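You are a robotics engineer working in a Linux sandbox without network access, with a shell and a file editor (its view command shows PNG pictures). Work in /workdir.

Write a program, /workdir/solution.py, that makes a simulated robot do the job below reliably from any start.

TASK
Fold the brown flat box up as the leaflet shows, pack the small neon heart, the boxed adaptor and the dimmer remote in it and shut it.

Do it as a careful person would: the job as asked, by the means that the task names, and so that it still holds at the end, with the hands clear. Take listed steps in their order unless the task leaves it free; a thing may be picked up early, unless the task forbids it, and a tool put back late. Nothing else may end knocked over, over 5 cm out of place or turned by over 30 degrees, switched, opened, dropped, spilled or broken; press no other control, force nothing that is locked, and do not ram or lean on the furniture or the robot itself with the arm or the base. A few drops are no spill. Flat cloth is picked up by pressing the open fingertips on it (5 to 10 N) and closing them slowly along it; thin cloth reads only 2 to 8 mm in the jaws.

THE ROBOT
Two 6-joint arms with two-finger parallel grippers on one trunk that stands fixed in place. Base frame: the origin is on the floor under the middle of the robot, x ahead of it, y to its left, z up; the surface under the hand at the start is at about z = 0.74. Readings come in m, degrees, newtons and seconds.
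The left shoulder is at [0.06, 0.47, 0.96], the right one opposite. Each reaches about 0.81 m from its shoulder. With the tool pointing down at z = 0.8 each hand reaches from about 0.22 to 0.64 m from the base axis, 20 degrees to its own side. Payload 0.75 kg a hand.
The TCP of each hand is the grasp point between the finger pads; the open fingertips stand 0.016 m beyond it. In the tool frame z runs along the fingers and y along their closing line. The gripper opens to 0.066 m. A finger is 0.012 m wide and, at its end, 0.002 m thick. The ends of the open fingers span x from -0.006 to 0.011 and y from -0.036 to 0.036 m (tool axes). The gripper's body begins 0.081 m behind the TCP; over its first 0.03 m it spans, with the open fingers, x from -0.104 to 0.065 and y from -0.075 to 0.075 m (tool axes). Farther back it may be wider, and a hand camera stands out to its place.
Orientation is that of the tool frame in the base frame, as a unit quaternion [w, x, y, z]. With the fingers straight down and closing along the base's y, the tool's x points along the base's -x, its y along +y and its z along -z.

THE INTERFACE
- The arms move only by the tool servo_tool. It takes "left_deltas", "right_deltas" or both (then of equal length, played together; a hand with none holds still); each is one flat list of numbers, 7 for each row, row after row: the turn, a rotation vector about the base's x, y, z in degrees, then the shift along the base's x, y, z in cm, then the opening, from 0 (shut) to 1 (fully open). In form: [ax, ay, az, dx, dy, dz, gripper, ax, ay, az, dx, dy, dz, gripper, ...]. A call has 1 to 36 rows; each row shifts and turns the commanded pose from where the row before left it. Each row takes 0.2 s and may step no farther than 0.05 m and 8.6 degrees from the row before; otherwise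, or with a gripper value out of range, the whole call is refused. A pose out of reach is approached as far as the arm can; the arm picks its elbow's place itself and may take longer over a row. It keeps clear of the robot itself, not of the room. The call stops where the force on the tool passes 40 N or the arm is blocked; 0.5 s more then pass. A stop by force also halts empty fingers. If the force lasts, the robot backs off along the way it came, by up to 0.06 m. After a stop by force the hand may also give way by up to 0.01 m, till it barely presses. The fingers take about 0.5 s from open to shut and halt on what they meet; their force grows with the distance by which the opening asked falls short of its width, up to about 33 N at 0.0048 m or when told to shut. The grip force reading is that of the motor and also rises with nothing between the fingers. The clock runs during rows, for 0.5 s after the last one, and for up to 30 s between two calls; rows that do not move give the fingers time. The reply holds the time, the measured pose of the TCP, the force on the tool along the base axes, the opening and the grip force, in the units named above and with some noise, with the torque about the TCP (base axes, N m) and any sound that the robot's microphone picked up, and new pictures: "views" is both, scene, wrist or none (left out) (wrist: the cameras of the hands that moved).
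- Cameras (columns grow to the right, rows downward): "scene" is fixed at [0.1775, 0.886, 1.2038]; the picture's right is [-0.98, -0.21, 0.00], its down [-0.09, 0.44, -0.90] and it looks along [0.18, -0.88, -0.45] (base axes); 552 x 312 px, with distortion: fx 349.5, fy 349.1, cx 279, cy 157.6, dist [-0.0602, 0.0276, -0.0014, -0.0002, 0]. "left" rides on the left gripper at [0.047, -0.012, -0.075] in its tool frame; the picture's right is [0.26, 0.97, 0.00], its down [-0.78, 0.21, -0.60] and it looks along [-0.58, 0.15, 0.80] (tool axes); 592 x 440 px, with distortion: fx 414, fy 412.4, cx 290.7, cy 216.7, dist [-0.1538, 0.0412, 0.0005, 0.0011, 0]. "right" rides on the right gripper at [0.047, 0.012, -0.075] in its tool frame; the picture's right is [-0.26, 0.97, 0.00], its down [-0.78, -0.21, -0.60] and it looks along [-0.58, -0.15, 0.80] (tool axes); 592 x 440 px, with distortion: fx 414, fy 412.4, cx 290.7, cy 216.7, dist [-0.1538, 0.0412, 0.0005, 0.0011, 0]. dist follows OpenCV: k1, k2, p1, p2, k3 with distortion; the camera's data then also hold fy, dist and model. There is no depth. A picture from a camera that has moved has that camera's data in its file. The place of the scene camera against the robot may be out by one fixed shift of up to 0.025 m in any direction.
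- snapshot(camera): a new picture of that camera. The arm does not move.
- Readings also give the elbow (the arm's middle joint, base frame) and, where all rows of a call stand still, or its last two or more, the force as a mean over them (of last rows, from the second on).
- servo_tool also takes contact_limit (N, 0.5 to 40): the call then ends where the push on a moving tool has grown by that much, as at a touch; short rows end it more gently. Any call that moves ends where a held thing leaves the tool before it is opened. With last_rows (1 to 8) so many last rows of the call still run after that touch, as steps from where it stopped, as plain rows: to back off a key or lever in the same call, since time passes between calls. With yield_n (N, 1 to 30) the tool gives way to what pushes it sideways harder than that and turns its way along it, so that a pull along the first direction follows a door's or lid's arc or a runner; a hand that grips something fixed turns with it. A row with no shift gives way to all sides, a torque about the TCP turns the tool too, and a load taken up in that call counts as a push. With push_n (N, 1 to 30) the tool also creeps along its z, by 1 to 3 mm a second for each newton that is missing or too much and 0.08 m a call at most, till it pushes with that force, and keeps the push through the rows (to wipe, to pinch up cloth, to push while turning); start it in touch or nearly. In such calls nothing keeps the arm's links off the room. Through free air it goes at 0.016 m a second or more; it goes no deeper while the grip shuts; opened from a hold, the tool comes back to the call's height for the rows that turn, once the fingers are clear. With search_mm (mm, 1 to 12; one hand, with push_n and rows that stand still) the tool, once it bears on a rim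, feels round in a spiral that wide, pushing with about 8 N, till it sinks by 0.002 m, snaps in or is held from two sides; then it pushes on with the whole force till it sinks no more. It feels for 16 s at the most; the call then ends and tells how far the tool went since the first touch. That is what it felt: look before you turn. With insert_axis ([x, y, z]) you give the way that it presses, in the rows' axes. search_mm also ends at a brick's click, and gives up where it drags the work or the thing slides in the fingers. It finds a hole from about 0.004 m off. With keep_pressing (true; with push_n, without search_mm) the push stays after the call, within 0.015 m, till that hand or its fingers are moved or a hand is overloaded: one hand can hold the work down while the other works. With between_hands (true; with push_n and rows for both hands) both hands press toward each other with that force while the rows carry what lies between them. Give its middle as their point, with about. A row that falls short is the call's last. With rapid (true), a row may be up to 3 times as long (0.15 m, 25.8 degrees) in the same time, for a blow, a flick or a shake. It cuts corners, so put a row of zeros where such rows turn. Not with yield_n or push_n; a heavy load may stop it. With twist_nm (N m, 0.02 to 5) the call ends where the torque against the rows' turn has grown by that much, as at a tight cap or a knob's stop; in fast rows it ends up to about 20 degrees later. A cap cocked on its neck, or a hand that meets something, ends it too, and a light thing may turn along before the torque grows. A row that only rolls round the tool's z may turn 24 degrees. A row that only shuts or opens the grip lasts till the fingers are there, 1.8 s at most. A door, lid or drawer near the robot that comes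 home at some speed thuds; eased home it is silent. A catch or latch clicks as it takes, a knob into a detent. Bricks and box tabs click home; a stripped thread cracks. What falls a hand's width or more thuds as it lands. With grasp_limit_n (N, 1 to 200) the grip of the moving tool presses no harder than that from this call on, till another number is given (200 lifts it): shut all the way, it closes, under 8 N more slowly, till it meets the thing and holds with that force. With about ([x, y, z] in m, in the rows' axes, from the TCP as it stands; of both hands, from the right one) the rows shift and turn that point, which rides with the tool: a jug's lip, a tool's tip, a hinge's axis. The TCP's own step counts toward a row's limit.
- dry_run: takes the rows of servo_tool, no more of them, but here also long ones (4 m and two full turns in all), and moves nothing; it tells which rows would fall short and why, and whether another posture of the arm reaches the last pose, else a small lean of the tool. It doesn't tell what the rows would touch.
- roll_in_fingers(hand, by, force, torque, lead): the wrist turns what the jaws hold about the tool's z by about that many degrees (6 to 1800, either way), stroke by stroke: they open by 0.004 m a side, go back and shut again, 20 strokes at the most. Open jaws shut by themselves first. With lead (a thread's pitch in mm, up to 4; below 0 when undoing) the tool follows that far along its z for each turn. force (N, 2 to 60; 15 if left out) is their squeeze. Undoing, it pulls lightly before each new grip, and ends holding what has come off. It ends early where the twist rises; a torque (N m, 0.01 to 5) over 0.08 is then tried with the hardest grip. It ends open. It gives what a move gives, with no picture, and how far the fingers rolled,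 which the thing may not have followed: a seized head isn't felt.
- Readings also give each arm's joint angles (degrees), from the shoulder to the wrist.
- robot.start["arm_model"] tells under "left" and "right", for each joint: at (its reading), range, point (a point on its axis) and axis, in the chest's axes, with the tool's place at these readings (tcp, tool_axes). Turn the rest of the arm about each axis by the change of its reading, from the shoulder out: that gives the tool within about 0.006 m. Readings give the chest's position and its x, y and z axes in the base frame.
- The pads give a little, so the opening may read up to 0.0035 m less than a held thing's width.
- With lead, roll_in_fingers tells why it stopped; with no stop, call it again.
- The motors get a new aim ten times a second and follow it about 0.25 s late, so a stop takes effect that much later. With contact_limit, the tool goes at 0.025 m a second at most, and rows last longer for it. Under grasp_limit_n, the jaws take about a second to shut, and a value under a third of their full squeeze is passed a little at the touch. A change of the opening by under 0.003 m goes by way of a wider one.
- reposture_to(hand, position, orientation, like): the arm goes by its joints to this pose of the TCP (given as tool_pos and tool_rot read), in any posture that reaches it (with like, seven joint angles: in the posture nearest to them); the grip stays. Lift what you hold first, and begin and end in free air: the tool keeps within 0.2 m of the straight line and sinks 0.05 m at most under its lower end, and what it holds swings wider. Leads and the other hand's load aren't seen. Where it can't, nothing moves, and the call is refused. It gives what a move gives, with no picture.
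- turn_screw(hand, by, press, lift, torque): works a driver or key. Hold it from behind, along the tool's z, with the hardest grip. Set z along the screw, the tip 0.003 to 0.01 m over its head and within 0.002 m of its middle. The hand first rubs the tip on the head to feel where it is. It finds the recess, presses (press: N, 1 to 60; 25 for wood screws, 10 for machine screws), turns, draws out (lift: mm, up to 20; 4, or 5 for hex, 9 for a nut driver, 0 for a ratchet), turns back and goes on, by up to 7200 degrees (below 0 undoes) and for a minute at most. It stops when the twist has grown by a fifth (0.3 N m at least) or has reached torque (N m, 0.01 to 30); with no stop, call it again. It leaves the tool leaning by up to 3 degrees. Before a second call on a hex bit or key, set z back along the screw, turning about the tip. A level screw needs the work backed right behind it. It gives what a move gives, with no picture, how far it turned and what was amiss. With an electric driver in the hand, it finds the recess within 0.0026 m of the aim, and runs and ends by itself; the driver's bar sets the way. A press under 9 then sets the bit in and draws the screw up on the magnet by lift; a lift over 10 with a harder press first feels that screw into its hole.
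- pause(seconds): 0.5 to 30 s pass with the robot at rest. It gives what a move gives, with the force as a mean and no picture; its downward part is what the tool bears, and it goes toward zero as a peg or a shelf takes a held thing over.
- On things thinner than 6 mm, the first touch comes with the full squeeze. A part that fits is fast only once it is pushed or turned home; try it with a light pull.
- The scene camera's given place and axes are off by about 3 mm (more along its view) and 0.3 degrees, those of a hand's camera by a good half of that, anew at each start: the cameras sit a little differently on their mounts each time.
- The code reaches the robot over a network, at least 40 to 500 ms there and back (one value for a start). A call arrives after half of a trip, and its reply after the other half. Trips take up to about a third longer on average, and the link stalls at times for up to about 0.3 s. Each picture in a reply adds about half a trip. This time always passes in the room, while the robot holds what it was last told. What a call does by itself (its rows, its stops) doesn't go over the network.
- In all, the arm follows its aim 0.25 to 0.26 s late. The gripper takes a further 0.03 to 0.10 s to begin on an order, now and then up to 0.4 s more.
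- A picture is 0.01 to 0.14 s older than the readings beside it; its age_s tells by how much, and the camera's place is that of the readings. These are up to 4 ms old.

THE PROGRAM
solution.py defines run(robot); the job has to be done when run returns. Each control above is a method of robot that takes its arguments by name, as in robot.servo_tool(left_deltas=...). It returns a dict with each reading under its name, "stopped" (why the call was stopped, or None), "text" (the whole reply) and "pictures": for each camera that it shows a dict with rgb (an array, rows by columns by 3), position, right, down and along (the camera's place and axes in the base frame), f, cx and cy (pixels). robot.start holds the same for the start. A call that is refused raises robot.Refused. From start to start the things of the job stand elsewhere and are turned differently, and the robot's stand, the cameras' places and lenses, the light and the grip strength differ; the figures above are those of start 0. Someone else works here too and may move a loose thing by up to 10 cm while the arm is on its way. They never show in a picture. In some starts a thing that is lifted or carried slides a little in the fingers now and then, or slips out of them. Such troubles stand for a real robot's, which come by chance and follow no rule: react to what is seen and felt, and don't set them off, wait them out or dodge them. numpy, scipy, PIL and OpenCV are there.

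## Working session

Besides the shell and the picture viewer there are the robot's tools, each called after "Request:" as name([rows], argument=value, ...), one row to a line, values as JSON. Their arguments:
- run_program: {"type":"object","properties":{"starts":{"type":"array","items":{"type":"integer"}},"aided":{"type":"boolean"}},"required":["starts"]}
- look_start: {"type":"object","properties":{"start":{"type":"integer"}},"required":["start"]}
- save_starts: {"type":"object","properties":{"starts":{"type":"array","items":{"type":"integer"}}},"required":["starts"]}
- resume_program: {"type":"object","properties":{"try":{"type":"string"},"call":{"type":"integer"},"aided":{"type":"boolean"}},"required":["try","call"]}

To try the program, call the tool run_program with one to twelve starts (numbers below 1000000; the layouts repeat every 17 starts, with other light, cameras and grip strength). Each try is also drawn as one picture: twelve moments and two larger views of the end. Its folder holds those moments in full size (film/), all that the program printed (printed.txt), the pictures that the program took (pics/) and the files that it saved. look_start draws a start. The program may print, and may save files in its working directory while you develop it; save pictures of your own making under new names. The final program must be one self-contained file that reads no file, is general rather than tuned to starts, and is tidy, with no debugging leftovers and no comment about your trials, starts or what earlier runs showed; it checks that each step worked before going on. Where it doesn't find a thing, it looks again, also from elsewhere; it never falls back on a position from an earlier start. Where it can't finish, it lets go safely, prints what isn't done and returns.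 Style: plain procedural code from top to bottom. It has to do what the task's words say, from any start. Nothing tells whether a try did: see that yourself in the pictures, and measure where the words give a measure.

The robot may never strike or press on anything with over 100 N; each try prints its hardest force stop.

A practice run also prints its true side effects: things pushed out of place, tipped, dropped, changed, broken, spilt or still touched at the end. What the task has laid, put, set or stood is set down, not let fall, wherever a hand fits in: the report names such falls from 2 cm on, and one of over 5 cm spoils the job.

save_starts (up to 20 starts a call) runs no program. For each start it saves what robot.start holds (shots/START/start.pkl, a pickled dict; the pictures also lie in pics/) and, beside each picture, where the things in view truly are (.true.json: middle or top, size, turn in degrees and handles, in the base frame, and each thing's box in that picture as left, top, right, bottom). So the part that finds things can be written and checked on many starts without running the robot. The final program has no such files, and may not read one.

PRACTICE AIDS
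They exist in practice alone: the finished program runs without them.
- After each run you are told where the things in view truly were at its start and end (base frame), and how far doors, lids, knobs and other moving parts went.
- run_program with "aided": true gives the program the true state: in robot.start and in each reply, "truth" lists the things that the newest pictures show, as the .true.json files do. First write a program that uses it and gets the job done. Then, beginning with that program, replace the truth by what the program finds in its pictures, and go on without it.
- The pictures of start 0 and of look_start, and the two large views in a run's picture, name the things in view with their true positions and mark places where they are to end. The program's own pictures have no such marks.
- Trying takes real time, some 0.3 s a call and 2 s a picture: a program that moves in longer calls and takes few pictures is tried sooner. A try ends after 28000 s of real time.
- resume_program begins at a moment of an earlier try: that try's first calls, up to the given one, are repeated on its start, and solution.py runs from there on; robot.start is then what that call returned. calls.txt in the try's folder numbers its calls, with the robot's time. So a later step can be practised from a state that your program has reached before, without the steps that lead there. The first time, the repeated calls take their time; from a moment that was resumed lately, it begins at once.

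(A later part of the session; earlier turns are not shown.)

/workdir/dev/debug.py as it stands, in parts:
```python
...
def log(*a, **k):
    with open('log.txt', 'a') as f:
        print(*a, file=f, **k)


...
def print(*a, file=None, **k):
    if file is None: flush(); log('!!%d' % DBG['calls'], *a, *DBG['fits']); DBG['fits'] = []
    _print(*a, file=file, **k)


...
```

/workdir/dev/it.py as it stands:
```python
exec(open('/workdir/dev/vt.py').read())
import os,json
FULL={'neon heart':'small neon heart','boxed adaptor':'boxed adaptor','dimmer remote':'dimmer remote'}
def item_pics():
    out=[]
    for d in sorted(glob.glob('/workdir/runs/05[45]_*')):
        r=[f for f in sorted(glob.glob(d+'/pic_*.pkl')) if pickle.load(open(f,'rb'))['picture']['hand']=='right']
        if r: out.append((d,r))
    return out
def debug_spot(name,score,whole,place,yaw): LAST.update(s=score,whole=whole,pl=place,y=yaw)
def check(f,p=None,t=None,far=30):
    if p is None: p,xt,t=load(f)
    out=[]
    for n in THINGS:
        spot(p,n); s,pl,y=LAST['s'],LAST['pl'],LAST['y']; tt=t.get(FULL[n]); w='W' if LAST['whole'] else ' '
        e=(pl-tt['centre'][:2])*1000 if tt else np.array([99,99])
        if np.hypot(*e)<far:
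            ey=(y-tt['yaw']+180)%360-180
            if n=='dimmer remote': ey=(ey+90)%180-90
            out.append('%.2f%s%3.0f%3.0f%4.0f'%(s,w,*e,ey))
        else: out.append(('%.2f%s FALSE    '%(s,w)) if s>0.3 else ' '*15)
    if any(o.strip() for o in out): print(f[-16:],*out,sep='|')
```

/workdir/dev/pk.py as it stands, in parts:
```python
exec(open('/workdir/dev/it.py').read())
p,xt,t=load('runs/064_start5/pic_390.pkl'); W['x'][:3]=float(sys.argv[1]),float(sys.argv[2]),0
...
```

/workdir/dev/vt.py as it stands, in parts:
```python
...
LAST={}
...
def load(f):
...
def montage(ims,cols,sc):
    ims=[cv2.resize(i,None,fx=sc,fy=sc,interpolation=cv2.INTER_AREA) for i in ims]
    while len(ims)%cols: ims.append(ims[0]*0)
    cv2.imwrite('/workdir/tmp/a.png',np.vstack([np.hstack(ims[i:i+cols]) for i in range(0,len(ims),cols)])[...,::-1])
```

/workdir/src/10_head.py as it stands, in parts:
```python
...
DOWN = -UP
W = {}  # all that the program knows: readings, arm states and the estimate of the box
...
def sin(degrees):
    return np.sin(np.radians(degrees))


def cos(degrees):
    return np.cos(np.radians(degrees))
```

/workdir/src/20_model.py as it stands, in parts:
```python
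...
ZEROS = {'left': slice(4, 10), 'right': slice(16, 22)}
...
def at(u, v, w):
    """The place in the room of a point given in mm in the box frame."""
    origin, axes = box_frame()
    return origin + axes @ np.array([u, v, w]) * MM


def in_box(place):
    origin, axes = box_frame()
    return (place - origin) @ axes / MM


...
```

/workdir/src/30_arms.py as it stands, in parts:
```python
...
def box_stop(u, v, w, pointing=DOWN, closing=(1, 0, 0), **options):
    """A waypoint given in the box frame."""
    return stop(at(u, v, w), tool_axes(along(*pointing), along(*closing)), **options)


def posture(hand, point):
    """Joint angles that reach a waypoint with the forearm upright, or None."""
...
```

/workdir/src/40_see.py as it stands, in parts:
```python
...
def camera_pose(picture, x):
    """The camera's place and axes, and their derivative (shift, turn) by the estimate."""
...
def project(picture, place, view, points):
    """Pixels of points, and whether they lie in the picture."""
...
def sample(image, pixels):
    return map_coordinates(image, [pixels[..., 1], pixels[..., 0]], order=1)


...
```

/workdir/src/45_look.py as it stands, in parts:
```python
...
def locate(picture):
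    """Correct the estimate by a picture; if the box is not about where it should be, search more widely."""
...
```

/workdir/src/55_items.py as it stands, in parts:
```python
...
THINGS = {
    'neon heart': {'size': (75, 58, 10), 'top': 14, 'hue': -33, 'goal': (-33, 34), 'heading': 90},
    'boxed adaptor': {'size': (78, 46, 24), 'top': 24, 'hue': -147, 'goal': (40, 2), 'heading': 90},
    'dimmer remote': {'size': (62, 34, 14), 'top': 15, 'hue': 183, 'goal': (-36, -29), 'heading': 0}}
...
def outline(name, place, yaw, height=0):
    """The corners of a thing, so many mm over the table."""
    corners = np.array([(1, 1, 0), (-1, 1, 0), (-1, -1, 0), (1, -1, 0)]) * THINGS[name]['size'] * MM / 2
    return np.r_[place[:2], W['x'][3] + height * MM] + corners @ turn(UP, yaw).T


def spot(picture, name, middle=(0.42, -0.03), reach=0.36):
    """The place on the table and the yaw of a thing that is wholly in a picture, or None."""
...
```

```bash
cd /workdir && sed -n '/packing the neon/,$p' runs/073_start7/log.txt | cut -c1-170 | head -70; ls runs/073_start7 | head -20
```

```text
== 17 371 t753 >> packing the neon heart
L374 t761 (0.348 0.071 -1) e(-4 3 0) r105:0.95
S376  heart 0.81W (0.594 -0.118 277) e(-1 12 0)
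S388  heart 0.80W (0.597 -0.130 277) e(2 0 0)
    slide [-28.3  28.3   0. ] 24 [  8.1 -10.9  17.4]
L398 t795 (0.349 0.071 -1) e(-3 3 0) r110:0.96
S402  heart 0.79W (0.564 -0.098 278) e(-4 8 1)
S404  heart 0.78W (0.566 -0.098 276) e(-2 8 -1)
    jaws 57.1 jaws 57.1 down [ 1.9 -1.8  3.5] 57.1
S414  heart 0.84 (0.317 0.098 270) e(-0 3 1)
!!414 Once more, because the neon heart is not where it was
L422 t837 (0.347 0.070 -1) e(-4 2 0) r102:0.94
S424  heart 0.72W (0.308 0.118 270) e(-9 23 1)
S426  heart 0.80W (0.323 0.102 268) e(3 1 -1)
#430 t851 r [-25.6  47.4  54.3] e[-0.2 14.9 26.3] F[1. 3. 3.] w1.7 N0  stopped in row 2 (right hand): the force on the tool passed its limit at 42 N (the readings are fro
!!430 Once more, because the right hand was stopped (stopped in row 2 (right hand): the force on the tool passed its limit at 42 N (the readings are from after the stop);
L440 t869 (0.409 0.111 -2) e(-1 1 -0) r112:0.92 r178:0.93
S442  heart 0.66W (0.364 0.164 269) e(-9 27 0)
S444  heart 0.68W (0.377 0.139 270) e(4 2 1)
!!444 Once more, because the neon heart is not where it was
L452 t894 (0.408 0.112 -2) e(-2 2 0) r146:0.84 r146:0.84 r146:0.84
S454  heart 0.66W (0.366 0.164 268) e(-7 26 -1)
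S456  heart 0.70W (0.378 0.140 270) e(5 3 1)
!!456 Once more, because the neon heart is not where it was
L464 t917 (0.408 0.112 -2) e(-2 2 0) r147:0.84 r147:0.84 r147:0.84
S466  heart 0.65W (0.366 0.164 270) e(-7 27 1)
S468  heart 0.69W (0.379 0.142 270) e(6 5 1)
!!468 Once more, because the neon heart is not where it was
L476 t940 (0.408 0.112 -2) e(-2 2 0) r149:0.85 r149:0.85 r149:0.85
S478  heart 0.65W (0.366 0.164 270) e(-7 27 1)
S480  heart 0.69W (0.379 0.141 270) e(6 4 1)
!!480 Once more, because the neon heart is not where it was
L488 t964 (0.407 0.111 -2) e(-3 1 0) r147:0.84 r147:0.84 r147:0.84
S490  heart 0.65W (0.369 0.166 268) e(-4 29 -1)
S492  heart 0.72W (0.378 0.140 270) e(5 3 1)
!!492 Once more, because the neon heart is not where it was
L500 t987 (0.407 0.112 -2) e(-3 2 0) r147:0.84 r147:0.84 r147:0.84
S502  heart 0.65W (0.365 0.163 270) e(-8 26 1)
S504  heart 0.70W (0.378 0.140 270) e(5 3 1)
!!504 Once more, because the neon heart is not where it was
!!510 Once more, because the neon heart is not packed
L518 t1018 (0.407 0.112 -2) e(-3 2 0) r151:0.84 r151:0.84 r151:0.84
S520  heart 0.65W (0.367 0.164 268) e(-6 27 -1)
S522  heart 0.70W (0.380 0.142 270) e(7 5 1)
!!522 Once more, because the neon heart is not where it was
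L530 t1042 (0.407 0.111 -2) e(-3 1 0) r146:0.85 r146:0.85 r146:0.85
S532  heart 0.66W (0.366 0.163 269) e(-7 25 0)
S534  heart 0.68W (0.380 0.142 270) e(7 5 1)
    slide [  8.6 -16.2   0. ] 34 [ 13.2 -19.6   9. ]
L545 t1070 (0.452 0.073 -24) e(-3 2 -1) back=40/33 r121:0.90 r174:0.92
S547  heart 0.66W (0.424 0.135 246) e(-6 24 -1)
S549  heart 0.66W (0.436 0.116 248) e(5 5 1)
    slide [ 11.9 -16.8   0. ] 34 [ 13.1 -17.2  10.9]
L560 t1100 (0.515 0.063 -26) e(-3 2 1) back=40/33 r148:0.56 r148:0.56 r151:0.97 r124:0.84 r124:0.84 r124:0.84
S562  heart 0.68W (0.481 0.128 244) e(-5 24 0)
!!562 Once more, because the neon heart cannot be reached
L570 t1124 (0.516 0.061 -27) e(-2 0 0) back=40/33 r121:0.83 r121:0.83 r121:0.83
S572  heart 0.67W (0.482 0.129 244) e(-4 25 0)
!!572 Once more, because the neon heart cannot be reached
L580 t1148 (0.516 0.061 -27) e(-2 0 0) back=40/33 r119:0.84 r119:0.84 r119:0.84
S582  heart 0.67W (0.482 0.127 243) e(-4 23 -1)
!!582 Once more, because the neon heart cannot be reached
L590 t1171 (0.515 0.061 -27) e(-3 -0 0) back=40/33 r119:0.84 r119:0.84 r119:0.84
S592  heart 0.65W (0.482 0.129 245) e(-4 25 1)
!!592 Once more, because the neon heart cannot be reached
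L600 t1195 (0.516 0.061 -27) e(-2 -0 0) back=39/33 r121:0.83 r121:0.83 r121:0.83
S602  heart 0.67W (0.481 0.126 243) e(-5 22 -1)
!!602 Once more, because the neon heart cannot be reached
L610 t1219 (0.515 0.062 -27) e(-3 1 0) back=39/33 r144:0.91
S612  heart 0.66W (0.484 0.129 244) e(-2 25 0)
calls.txt
ck_00.pkl
ck_01.pkl
ck_02.pkl
ck_03.pkl
ck_04.pkl
ck_05.pkl
ck_06.pkl
ck_07.pkl
ck_08.pkl
ck_09.pkl
ck_10.pkl
ck_11.pkl
ck_12.pkl
ck_13.pkl
ck_14.pkl
ck_15.pkl
ck_16.pkl
ck_17.pkl
film
```

```bash
cd /workdir && cat > tmp/q.py <<'E'
exec(open('/workdir/dev/it.py').read())
ims=[]
for n in (402,404,414,424,426,444):
    p,xt,t=load('runs/073_start7/pic_%03d.pkl'%n)
    im=p['rgb'].copy(); tt=t.get('small neon heart')
    pl,view,_=camera_pose(p,W['x'])
    for h,c in ((0,(0,255,0)),(14,(255,0,0))):
        px,_=project(p,pl,view,outline('neon heart',np.array(tt['centre']),tt['yaw'],h)); cv2.polylines(im,[px.astype('i4')],True,c,1)
    print(n,tt['centre'],tt['size'] if 'size' in tt else tt, pl*1000)
    cv2.putText(im,str(n),(4,430),0,0.8,(255,255,0),2); ims.append(im)
montage(ims,3,0.7)
E
python3 tmp/q.py
```

```text
402 [0.568, -0.106, 0.749] [0.075, 0.058, 0.018] [ 412.3 -268.  1162.6]
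404 [0.568, -0.106, 0.749] [0.075, 0.058, 0.018] [ 569.4 -231.4  854.7]
414 [0.317, 0.095, 0.752] [0.075, 0.058, 0.018] [306.6 -44.1 912.9]
424 [0.317, 0.095, 0.752] [0.075, 0.058, 0.018] [ 455.5 -400.  1168.8]
426 [0.32, 0.101, 0.752] [0.075, 0.058, 0.018] [248.6   4.9 862.9]
444 [0.373, 0.137, 0.752] [0.075, 0.058, 0.018] [287.2  33.1 830.2]
```

View /workdir/tmp/a.png

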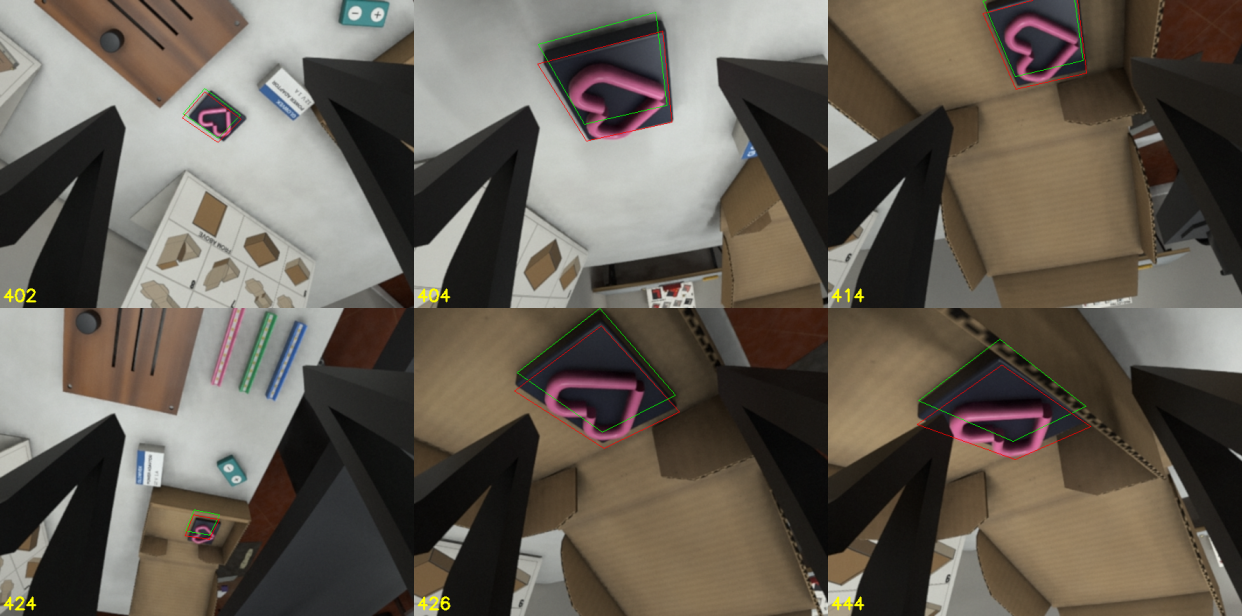

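```bash
cd /workdir && cat > tmp/q.py <<'E'
exec(open('/workdir/dev/it.py').read())
import re
ims=[]
for st in (7,9,12,15,16,1):
    d='runs/073_start%d'%st
    txt=open(d+'/log.txt').read(); txt=txt[txt.index('packing the neon'):]
    ns=[int(m) for m in re.findall(r'^L(\d+) .* r\d+:',txt,re.M)][1:5]
    for n in ns:
        p,xt,t=load(d+'/pic_%03d.pkl'%n)
        if not locate(p): print('no fit'); continue
        out=[]
        for nm in THINGS:
            tt=t.get(FULL[nm])
            if not tt: continue
            c,s=np.cos(xt[2]),np.sin(xt[2]); true=(np.array(tt['centre'][:2])-xt[:2])@np.array([[c,-s],[s,c]])*1000
            if np.abs(true).max()>100: continue
            spot(p,nm,at(0,0,0),0.1); got=in_box(np.r_[LAST['pl'],0.74])[:2]
            out.append('%s %.2f%s %s e%s %.0f'%(nm[-5:],LAST['s'],'W' if LAST['whole'] else '',true.round(),(got-true).round(),(LAST['y']-tt['yaw']+90)%180-90))
        print(st,n,*out,sep=' | ')
        if len(out)==3 and len(ims)<2: ims.append(p['rgb'])
montage(ims,2,0.8)
E
python3 tmp/q.py; python3 - <<'E'
import json,glob
for f in glob.glob('/workdir/shots/16/pics/*.true.json'):
    for t in json.load(open(f))['things']:
        if 'deck' in t['name']: print(t['name'],t['centre'],t['yaw'])
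E
```

```text
7 | 398
7 | 422 | heart 0.84W [-34.  26.] e[2. 3.] 1
7 | 440 | heart 0.82W [-38.  26.] e[2. 3.] 1
7 | 452 | heart 0.86W [-38.  26.] e[-0.  5.] 1
9 | 383 | heart 0.84W [-31.  31.] e[2. 3.] -1
9 | 387 | heart 0.84W [-31.  31.] e[2. 3.] -1
9 | 402 | heart 0.84W [-31.  31.] e[2. 3.] -1 | aptor 0.54W [41.  2.] e[2. 2.] 0
9 | 423 | heart 0.84W [-29.  42.] e[2. 4.] 0 | aptor 0.51W [41.  2.] e[3. 2.] 0 | emote 0.84W [-38. -26.] e[1. 1.] 0
12 | 408
12 | 427
12 | 451 | heart 0.84W [-32.  30.] e[-1.  3.] 2
12 | 455 | heart 0.84W [-32.  30.] e[-0.  3.] 2
15 | 394
15 | 409 | heart 0.84W [-28.  35.] e[1. 4.] 0
15 | 424 | heart 0.84W [-27.  34.] e[0. 4.] 0 | aptor 0.55W [38.  2.] e[2. 2.] -1
15 | 444 | heart 0.83W [-26.  41.] e[0. 4.] 1 | aptor 0.56W [38.  2.] e[2. 2.] -1 | emote 0.83W [-37. -26.] e[1. 1.] -1
16 | 425 | heart 0.83W [-36.  29.] e[1. 3.] 0
16 | 440 | heart 0.83W [-36.  30.] e[1. 2.] 1 | aptor 0.79W [40.  7.] e[1. 1.] 0
16 | 459 | heart 0.83W [-34.  40.] e[2. 3.] 1 | aptor 0.79W [40.  8.] e[1. 0.] 1 | emote 0.84W [-39. -28.] e[1. 1.] 0
16 | 468 | heart 0.48W [-34.  38.] e[3. 3.] 0 | aptor 0.74W [39.  7.] e[3. 1.] 0 | emote 0.81W [-39. -28.] e[1. 1.] 2
1 | 434
1 | 448
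1 | 472
1 | 499
```

View /workdir/tmp/a.png

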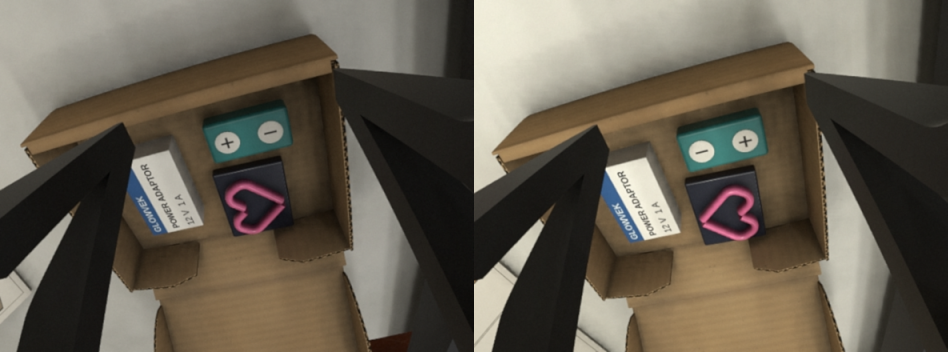

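```bash
cd /workdir && cat > dev/mv.py <<'E'
"""mv.py RUN: jumps of loose things in the logged truth"""
import pickle,glob,sys,numpy as np
for d in sorted(glob.glob('runs/'+sys.argv[1]+'*')):
    last={}
    for f in sorted(glob.glob(d+'/pic_*.pkl')):
        c=pickle.load(open(f,'rb')); t=c['truth'] or {}
        for k,v in t.items():
            if 'centre' not in v or 'now' in v: continue
            p=np.array(v['centre'][:2])
            if k in last and (np.linalg.norm(p-last[k][0])>0.012) and not (k=='brown flat box' and np.linalg.norm(p-last[k][0])<0.035):
                print(d[-8:],k[-12:],last[k][2],'->',f[-7:-4],'step',c['W'].get('step'),last[k][0],p,last[k][1],v.get('yaw'))
            last[k]=(p,v.get('yaw'),f[-7:-4])
E
python3 dev/mv.py 073 | grep -v "step 1[89]\|step 20" | cut -c1-130
```

```text
3_start1 own flat box 005 -> 014 step 0 [0.327 0.14 ] [0.335 0.222] -3.0 0.0
3_start1 own flat box 078 -> 088 step 1 [0.318 0.228] [0.4   0.234] 2.0 0.0
3_start1 own flat box 153 -> 160 step 4 [0.399 0.233] [0.363 0.229] 1.0 0.0
3_start1 own flat box 236 -> 243 step 9 [0.359 0.226] [0.35  0.081] -2.0 -1.0
3_start1 l neon heart 464 -> 472 step 17 [ 0.603 -0.098] [ 0.618 -0.069] -126.0 -128.0
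3_start1 l neon heart 488 -> 499 step 17 [ 0.618 -0.069] [ 0.581 -0.045] -128.0 -128.0
3_start1 l neon heart 505 -> 516 step 17 [ 0.581 -0.045] [0.313 0.111] -128.0 -91.0
_start12 own flat box 005 -> 014 step 0 [0.386 0.145] [0.356 0.221] 23.0 23.0
_start12 own flat box 078 -> 088 step 1 [0.354 0.221] [0.401 0.231] 24.0 0.0
_start12 own flat box 147 -> 154 step 4 [0.402 0.23 ] [0.366 0.227] 1.0 0.0
_start12 own flat box 224 -> 231 step 9 [0.368 0.224] [0.359 0.082] -1.0 0.0
_start12 l neon heart 397 -> 408 step 17 [ 0.584 -0.079] [ 0.545 -0.082] 102.0 101.0
_start12 l neon heart 433 -> 443 step 17 [ 0.547 -0.081] [0.327 0.107] 102.0 88.0
_start15 own flat box 072 -> 082 step 1 [0.337 0.268] [0.383 0.225] -11.0 -1.0
_start15 own flat box 224 -> 231 step 9 [0.343 0.229] [0.355 0.09 ] -1.0 1.0
_start15 immer remote 224 -> 231 step 9 [ 0.316 -0.011] [ 0.317 -0.038] -84.0 -89.0
_start15 l neon heart 385 -> 394 step 17 [ 0.524 -0.05 ] [ 0.479 -0.058] 124.0 124.0
_start15 l neon heart 398 -> 407 step 17 [ 0.479 -0.058] [0.329 0.114] 124.0 90.0
_start16 own flat box 005 -> 016 step 0 [0.352 0.135] [0.343 0.227] -5.0 -3.0
_start16 own flat box 097 -> 107 step 1 [0.308 0.238] [0.402 0.247] -1.0 0.0
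_start16 own flat box 255 -> 262 step 9 [0.36 0.23] [0.356 0.087] -2.0 0.0
_start16 l neon heart 413 -> 423 step 17 [ 0.608 -0.166] [0.319 0.121] 160.0 -92.0
3_start7 own flat box 005 -> 013 step 0 [0.524 0.222] [0.357 0.226] 4.0 2.0
3_start7 own flat box 075 -> 085 step 1 [0.338 0.236] [0.399 0.233] 5.0 -1.0
3_start7 own flat box 146 -> 153 step 4 [0.398 0.228] [0.362 0.228] 1.0 0.0
3_start7 own flat box 226 -> 233 step 9 [0.358 0.226] [0.357 0.086] -1.0 0.0
3_start7 l neon heart 388 -> 398 step 17 [ 0.595 -0.13 ] [ 0.568 -0.106] -83.0 -83.0
3_start7 l neon heart 404 -> 414 step 17 [ 0.568 -0.106] [0.317 0.095] -83.0 -91.0
3_start7 own flat box 426 -> 438 step 17 [0.354 0.074] [0.41 0.11] -1.0 -2.0
3_start7 l neon heart 426 -> 438 step 17 [0.32  0.101] [0.373 0.137] -91.0 -91.0
3_start7 own flat box 534 -> 543 step 17 [0.41 0.11] [0.455 0.071] -2.0 -23.0
3_start7 l neon heart 534 -> 543 step 17 [0.373 0.137] [0.43  0.111] -91.0 -113.0
3_start7 oxed adaptor 534 -> 543 step 17 [ 0.461 -0.067] [ 0.451 -0.079] -85.0 -75.0
3_start7 own flat box 549 -> 558 step 17 [0.457 0.072] [0.518 0.061] -23.0 -27.0
3_start7 l neon heart 549 -> 558 step 17 [0.431 0.111] [0.486 0.104] -113.0 -116.0
3_start9 own flat box 005 -> 013 step 0 [0.329 0.088] [0.327 0.205] -21.0 -19.0
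3_start9 own flat box 070 -> 080 step 1 [0.311 0.219] [0.393 0.226] -16.0 -1.0
3_start9 own flat box 219 -> 226 step 9 [0.359 0.222] [0.361 0.091] 0.0 2.0
3_start9 l neon heart 366 -> 375 step 17 [ 0.499 -0.189] [0.33  0.106] -158.0 -89.0
```

```bash
cd /workdir && python3 - <<'E'
import pickle,glob
for st in (16,):
  last=None
  for f in sorted(glob.glob('runs/073_start%d/pic_*.pkl'%st)):
    t=pickle.load(open(f,'rb'))['truth'] or {}
    for k,v in t.items():
        if 'deck' in k and v['centre']!=last: print(f[-7:-4],k,v['centre'],v['yaw']); last=v['centre']
E
sed -n '/packing the neon/,/packing the boxed/p' runs/073_start1/log.txt | cut -c1-150;  sed -n '/packing the neon/,/packing the boxed/p' runs/073_start12/log.txt | cut -c1-150; sed -n '/locking/,/far back/p' runs/073_start1/log.txt | cut -c1-220
```

```text
003 slotted deck [0.515, -0.298, 0.773] -102.0
003 deck rest [0.515, -0.298, 0.75] -102.0
005 slotted deck [0.515, -0.298, 0.773] -102.0
005 deck rest [0.515, -0.298, 0.75] -102.0
028 slotted deck [0.515, -0.298, 0.773] -102.0
411 deck rest [0.515, -0.298, 0.75] -102.0
413 slotted deck [0.515, -0.298, 0.773] -102.0
413 deck rest [0.515, -0.298, 0.75] -102.0
427 slotted deck [0.516, -0.293, 0.773] -105.0
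427 deck rest [0.512, -0.302, 0.75] -103.0
429 slotted deck [0.516, -0.293, 0.773] -105.0
442 deck rest [0.512, -0.302, 0.75] -103.0
444 slotted deck [0.516, -0.293, 0.773] -105.0
456 deck rest [0.512, -0.302, 0.75] -103.0
491 slotted deck [0.516, -0.293, 0.773] -105.0
== 17 417 t814 >> packing the neon heart
L420 t822 (0.348 0.092 -1) e(4 7 0) r144:0.99
S422  heart 0.47 (0.609 -0.082 235) e(6 16 1)
S424  heart 0.81W (0.610 -0.085 235) e(7 13 1)
S426  heart 0.76W (0.615 -0.084 233) e(12 14 -1)
!!426 Once more, because the neon heart is out of reach
L434 t844 (0.348 0.092 -1) e(4 7 0) r146:0.97
S436  heart 0.41 (0.609 -0.081 235) e(6 17 1)
S438  heart 0.82W (0.610 -0.085 235) e(7 13 1)
S440  heart 0.76W (0.615 -0.084 233) e(12 14 -1)
!!440 Once more, because the neon heart is out of reach
L448 t866 (0.348 0.092 -1) e(4 7 0) r146:0.98
S450  heart 0.40 (0.609 -0.081 235) e(6 17 1)
S452  heart 0.81W (0.610 -0.086 235) e(7 12 1)
S464  heart 0.62W (0.616 -0.088 235) e(13 10 1)
    slide [10.4 38.6  0. ] 34 [ 8.3 -1.  13.5]
L472 t900 (0.348 0.092 -1) e(4 7 0) r159:0.98
S476  heart 0.80W (0.625 -0.056 234) e(7 13 2)
S488  heart 0.60W (0.632 -0.058 234) e(14 11 2)
    slide [-28.3  28.3   0. ] 34 [ 8.2 -1.8 13.7]
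L499 t939 (0.348 0.092 -1) e(4 7 0) r160:0.99
S503  heart 0.81W (0.587 -0.032 233) e(6 13 1)
S505  heart 0.67W (0.595 -0.032 232) e(14 13 0)
    jaws 57.1 jaws 57.1 down [ 3.8 -1.2  4. ] 57.1
S516  heart 0.82W (0.319 0.122 270) e(6 11 1)
== 18 516 t968 >> packing the boxed adaptor
== 17 378 t745 >> packing the neon heart
L381 t752 (0.355 0.083 -1) e(-5 5 0) r140:0.98
S385  heart 0.78W (0.579 -0.073 103) e(-5 6 1)
S397  heart 0.75W (0.581 -0.073 102) e(-3 6 0)
    slide [-40.   0.   0.] 24 [ 5.5  1.6 11.4]
L408 t791 (0.355 0.083 -1) e(-5 5 0) r161:0.99
S412  heart 0.77W (0.540 -0.075 103) e(-5 7 2)
S414  heart 0.78W (0.542 -0.075 102) e(-3 7 1)
!!417 Once more, because the right hand has landed on something
L427 t821 (0.354 0.082 -1) e(-6 4 0) r151:0.96
S431  heart 0.78W (0.541 -0.074 103) e(-6 7 1)
S433  heart 0.77W (0.542 -0.074 103) e(-5 7 1)
    jaws 57.2 jaws 57.2 down [ 1.2 -2.6  5.2] 57.2
S443  heart 0.84 (0.321 0.115 90) e(-6 8 2)
!!443 Once more, because the neon heart is not where it was
L451 t862 (0.353 0.081 -1) e(-5 5 0) r152:0.97
S453  heart 0.71W (0.319 0.116 88) e(-8 9 0)
== 18 453 t865 >> packing the boxed adaptor
== 10 243 t437 >> locking the front wall
L245 t438 (0.355 0.086 -0) e(5 5 1) l104:0.97
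    jaws 1.9
L250 t450 (0.354 0.084 -1) e(3 5 0) r151:1.00
#254 t460 r [  9.  -74.6  15.1] e[-1.  -0.1 -1.5] F[1. 3. 1.] w24.1 N4 stopped in row 2 (right hand): the held thing left the tool; the commanded pose is now the measured one
    jaws 19.7 jaws 18.9 jaws 17.8 jaws 17.2 jaws 16.6
!!260 Once more, because the inner wall does not come down
L270 t489 (0.353 0.074 0) e(4 4 1) inner=63/54 l123:0.99
    jaws 1.9
L275 t500 (0.353 0.072 -0) e(4 4 1) r142:1.00
    jaws 8.4
T284 drawn (0.348, 0.062, 0.742, -3.0, 0) front=90 fre+=90 fre-=90 inner=106 side+=88 side-=90 top=75
T287 drawn (0.347, 0.062, 0.742, -3.0, 0) front=90 fre+=90 fre-=90 inner=105 side+=89 side-=90 top=76
T290 drawn (0.347, 0.062, 0.742, -3.0, 0) front=90 fre+=90 fre-=90 inner=101 side+=89 side-=90 top=79
#291 t526 r [  5.4 -84.3   9.8] e[-2.4 -2.7 -3.2] F[ 2.  6. 11.] w9.2 N7 heard: click, click
T293 drawn (0.347, 0.062, 0.742, -3.0, 0) front=90 fre+=90 fre-=90 inner=100 side+=89 side-=90 top=80
L299 t539 (0.354 0.070 -1) e(4 7 1) r252:1.00
T306 pressed (0.35, 0.063, 0.742, -2.0, 0) front=90 fre+=90 fre-=90 inner=88 side+=89 side-=90 top=92
== 11 307 t555 >> folding in the far back ear
```

```bash
cd /workdir && python3 - <<'E'
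import json,glob,pickle
seen={}
for k in range(17):
    T={t['name']:t for f in glob.glob('shots/%d/pics/*.true.json'%k) for t in json.load(open(f))['things']}
    for n,t in T.items():
        if 'flat box' in n: continue
        seen.setdefault(n,[]).append((k,t.get('centre'),t.get('size'),t.get('yaw')))
for n,v in seen.items(): print(n,len(v),v[0][1:], )
print([ (k,c[:2],y) for k,c,s,y in seen.get('slotted deck',[])])
print([ (k,c[:2],y) for k,c,s,y in seen.get('small neon heart',[])])
E
grep -n "^#41[4-9]\|^#42[0-3]" runs/073_start16/moves.txt | cut -c1-140
cat > tmp/q.py <<'E'
exec(open('/workdir/dev/it.py').read())
ims=[load('runs/073_start16/pic_%03d.pkl'%n)[0]['rgb'] for n in (411,413)]
montage(ims,2,0.8)
E
python3 tmp/q.py
```

```text
small neon heart 17 ([0.487, -0.179, 0.749], [0.075, 0.058, 0.018], 52.0)
boxed adaptor 17 ([0.354, -0.214, 0.752], [0.078, 0.046, 0.024], -86.0)
dimmer remote 17 ([0.282, -0.181, 0.748], [0.062, 0.034, 0.016], -111.0)
slotted deck 8 ([0.425, -0.4, 0.773], [0.228, 0.178, 0.027], -90.0)
deck rest 5 ([0.425, -0.4, 0.75], [0.162, 0.15, 0.02], -90.0)
pink light bar 9 ([0.29, -0.405, 0.749], [0.12, 0.014, 0.018], -90.0)
leaflet 1 ([0.683, 0.296, 0.873], [0.42, 0.193, 0.265], -94.0)
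green light bar 7 ([0.295, -0.355, 0.749], [0.12, 0.014, 0.018], -90.0)
blue light bar 6 ([0.25, -0.355, 0.749], [0.12, 0.014, 0.018], -90.0)
[(0, [0.425, -0.4], -90.0), (4, [0.475, -0.35], -90.0), (6, [0.475, -0.4], -90.0), (10, [0.576, -0.351], -83.0), (11, [0.425, -0.3], -90.0), (12, [0.475, -0.35], -90.0), (14, [0.475, -0.45], -90.0), (15, [0.425, -0.3], -90.0)]
[(0, [0.487, -0.179], 52.0), (1, [0.603, -0.098], -126.0), (2, [0.527, -0.152], 12.0), (3, [0.592, -0.263], -46.0), (4, [0.578, -0.184], 95.0), (5, [0.538, 0.046], 112.0), (6, [0.468, -0.098], -173.0), (7, [0.595, -0.13], -83.0), (8, [0.593, -0.135], 107.0), (9, [0.499, -0.189], -158.0), (10, [0.565, -0.19], 134.0), (11, [0.427, -0.03], -77.0), (12, [0.584, -0.079], 102.0), (13, [0.461, -0.099], 152.0), (14, [0.521, -0.21], 4.0), (15, [0.524, -0.05], 124.0), (16, [0.608, -0.166], 160.0)]
335:#414 t789 r [ 256.9 -259.8   27. ] e[-1.4  0.6  1. ] F[-6. -4.  4.] w65.9 N0 
336:#415 t790 r [ 258.2 -259.7   26.6] e[-0.1  0.7  0.6] F[-5. -3.  4.] w65.7 N0 
337:#416 t791 r [ 261.8 -256.6    2.2] e[3.6 3.8 5.2] F[-6. -2.  8.] w65.9 N0 
338:#417 t793 r [ 263.1 -256.3    1.9] e[4.8 4.1 4.9] F[0. 2. 8.] w57.2 N20 
339:#418 t798 r [-37.5  32.2  71.4] e[-4.5 -1.7 -5.6] F[-5. -7. -1.] w57.2 N20 
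340:#419 t801 r [-33.8  33.2   4.4] e[-0.8 -0.8  4.4] F[-0. -2.  6.] w57.2 N20 
341:#420 t802 r [-33.9  34.2   3.7] e[-0.1  1.  -0.7] F[3. 4. 5.] w65.2 N0 
342:#421 t804 r [-32.3  36.5  88. ] e[ 1.5  3.4 -1.4] F[ 0.  0. -2.] w66.1 N0 
343:#422 t806 r [-28.4 -42.7 107.6] e[ 4.6 -3.   3.6] F[-2. -4.  1.] w66.1 N0 
```

View /workdir/tmp/a.png

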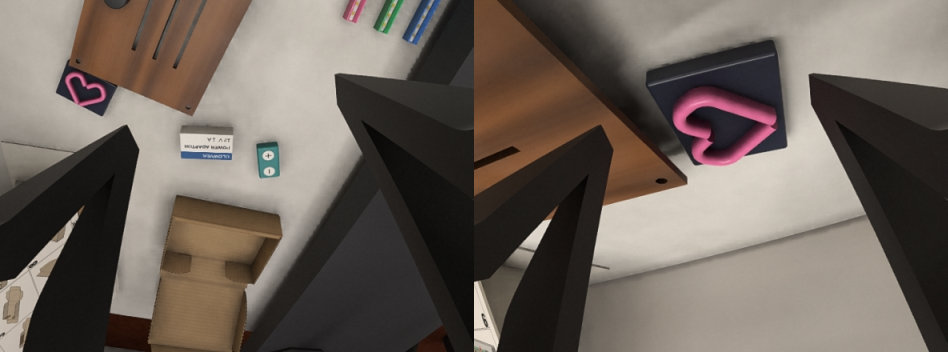

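```bash
cd /workdir && cat > tmp/q.py <<'E'
exec(open('/workdir/dev/it.py').read())
p,xt,t=load('runs/073_start9/pic_423.pkl')
g=np.array([(u,v,w) for u in range(-85,86,10) for v in range(-70,76,10) for w in (18,)])
for pose in ((0.354,0.088,0),(0.365,0.105,0.07),(0.345,0.07,-0.07)):
  W['x'][:3]=pose
  for view in [(-40,-105,140,DOWN,(-1,0,0)),(-18,-110,170,DOWN,(-1,0,0)),(-18,-85,170,DOWN,(-1,0,0)),(-18,-85,200,DOWN,(-1,0,0)),(-35,-80,170,DOWN,(-1,0.25,0)),(-35,-70,160,DOWN,(-1,0.25,0)),(-25,-75,160,(0,0.1,-1),(-1,0.1,0)),(-55,-65,170,DOWN,(-1,0.6,0))]:
    pt=box_stop(*view); q=posture('right',pt)
    if q is None: print(view[:3],'no'); continue
    p['q']=q-W['x'][ZEROS['right']]; pl,vw,_=camera_pose(p,W['x'])
    pts=np.array([at(*a) for a in g]); px,seen=project(p,pl,vw,pts)
    free=sample(p['free'],px)>0
    c=in_box(pl); tt=(56-18)/(c[2]-18); top=g+(c-g)*tt; hid=(top[:,1]<-75)|(np.abs(top[:,0])>95)
    print(view[:3],view[4],'elbow %.0f'%np.degrees(q[2]),'seen %.2f free %.2f hid %.2f'%(seen.mean(),(free&seen).mean(),hid.mean()),c)
E
python3 tmp/q.py
```

```text
(-40, -105, 140) (-1, 0, 0) elbow 65 seen 1.00 free 0.92 hid 0.13 [ -53.1 -146.3  234.2]
(-18, -110, 170) (-1, 0, 0) elbow 58 seen 1.00 free 0.97 hid 0.07 [ -31.1 -151.3  264.2]
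(-18, -85, 170) (-1, 0, 0) elbow 47 seen 1.00 free 0.97 hid 0.07 [ -31.1 -126.3  264.2]
(-18, -85, 200) (-1, 0, 0) elbow 40 seen 1.00 free 0.99 hid 0.07 [ -31.1 -126.3  294.2]
(-35, -80, 170) (-1, 0.25, 0) elbow 49 seen 0.99 free 0.93 hid 0.07 [ -57.8 -116.9  264.2]
(-35, -70, 160) (-1, 0.25, 0) elbow 45 seen 0.98 free 0.91 hid 0.07 [ -57.8 -106.9  254.2]
(-25, -75, 160) (-1, 0.1, 0) elbow 56 seen 0.96 free 0.92 hid 0.07 [ -42.2 -123.9  249.8]
(-55, -65, 170) (-1, 0.6, 0) elbow 46 seen 0.98 free 0.89 hid 0.00 [-87.5 -93.6 264.2]
(-40, -105, 140) (-1, 0, 0) elbow 55 seen 1.00 free 0.92 hid 0.13 [ -53.1 -146.3  234.2]
(-18, -110, 170) (-1, 0, 0) elbow 46 seen 1.00 free 0.97 hid 0.07 [ -31.1 -151.3  264.2]
(-18, -85, 170) (-1, 0, 0) elbow 30 seen 1.00 free 0.97 hid 0.07 [ -31.1 -126.3  264.2]
(-18, -85, 200) no
(-35, -80, 170) (-1, 0.25, 0) elbow 34 seen 0.99 free 0.93 hid 0.07 [ -57.8 -116.9  264.2]
(-35, -70, 160) (-1, 0.25, 0) elbow 29 seen 0.98 free 0.91 hid 0.07 [ -57.8 -106.9  254.2]
(-25, -75, 160) (-1, 0.1, 0) elbow 43 seen 0.96 free 0.92 hid 0.07 [ -42.2 -123.9  249.8]
(-55, -65, 170) (-1, 0.6, 0) elbow 32 seen 0.98 free 0.89 hid 0.00 [-87.5 -93.7 264.2]
(-40, -105, 140) (-1, 0, 0) elbow 72 seen 1.00 free 0.92 hid 0.13 [ -53.1 -146.3  234.2]
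(-18, -110, 170) (-1, 0, 0) elbow 67 seen 1.00 free 0.97 hid 0.07 [ -31.1 -151.3  264.2]
(-18, -85, 170) (-1, 0, 0) elbow 58 seen 1.00 free 0.97 hid 0.07 [ -31.1 -126.3  264.2]
(-18, -85, 200) (-1, 0, 0) elbow 53 seen 1.00 free 0.99 hid 0.07 [ -31.1 -126.3  294.2]
(-35, -80, 170) (-1, 0.25, 0) elbow 59 seen 0.99 free 0.93 hid 0.07 [ -57.8 -116.9  264.2]
(-35, -70, 160) (-1, 0.25, 0) elbow 56 seen 0.98 free 0.91 hid 0.07 [ -57.8 -106.9  254.2]
(-25, -75, 160) (-1, 0.1, 0) elbow 65 seen 0.96 free 0.92 hid 0.07 [ -42.2 -123.9  249.8]
(-55, -65, 170) (-1, 0.6, 0) elbow 56 seen 0.98 free 0.89 hid 0.00 [-87.5 -93.6 264.2]
```

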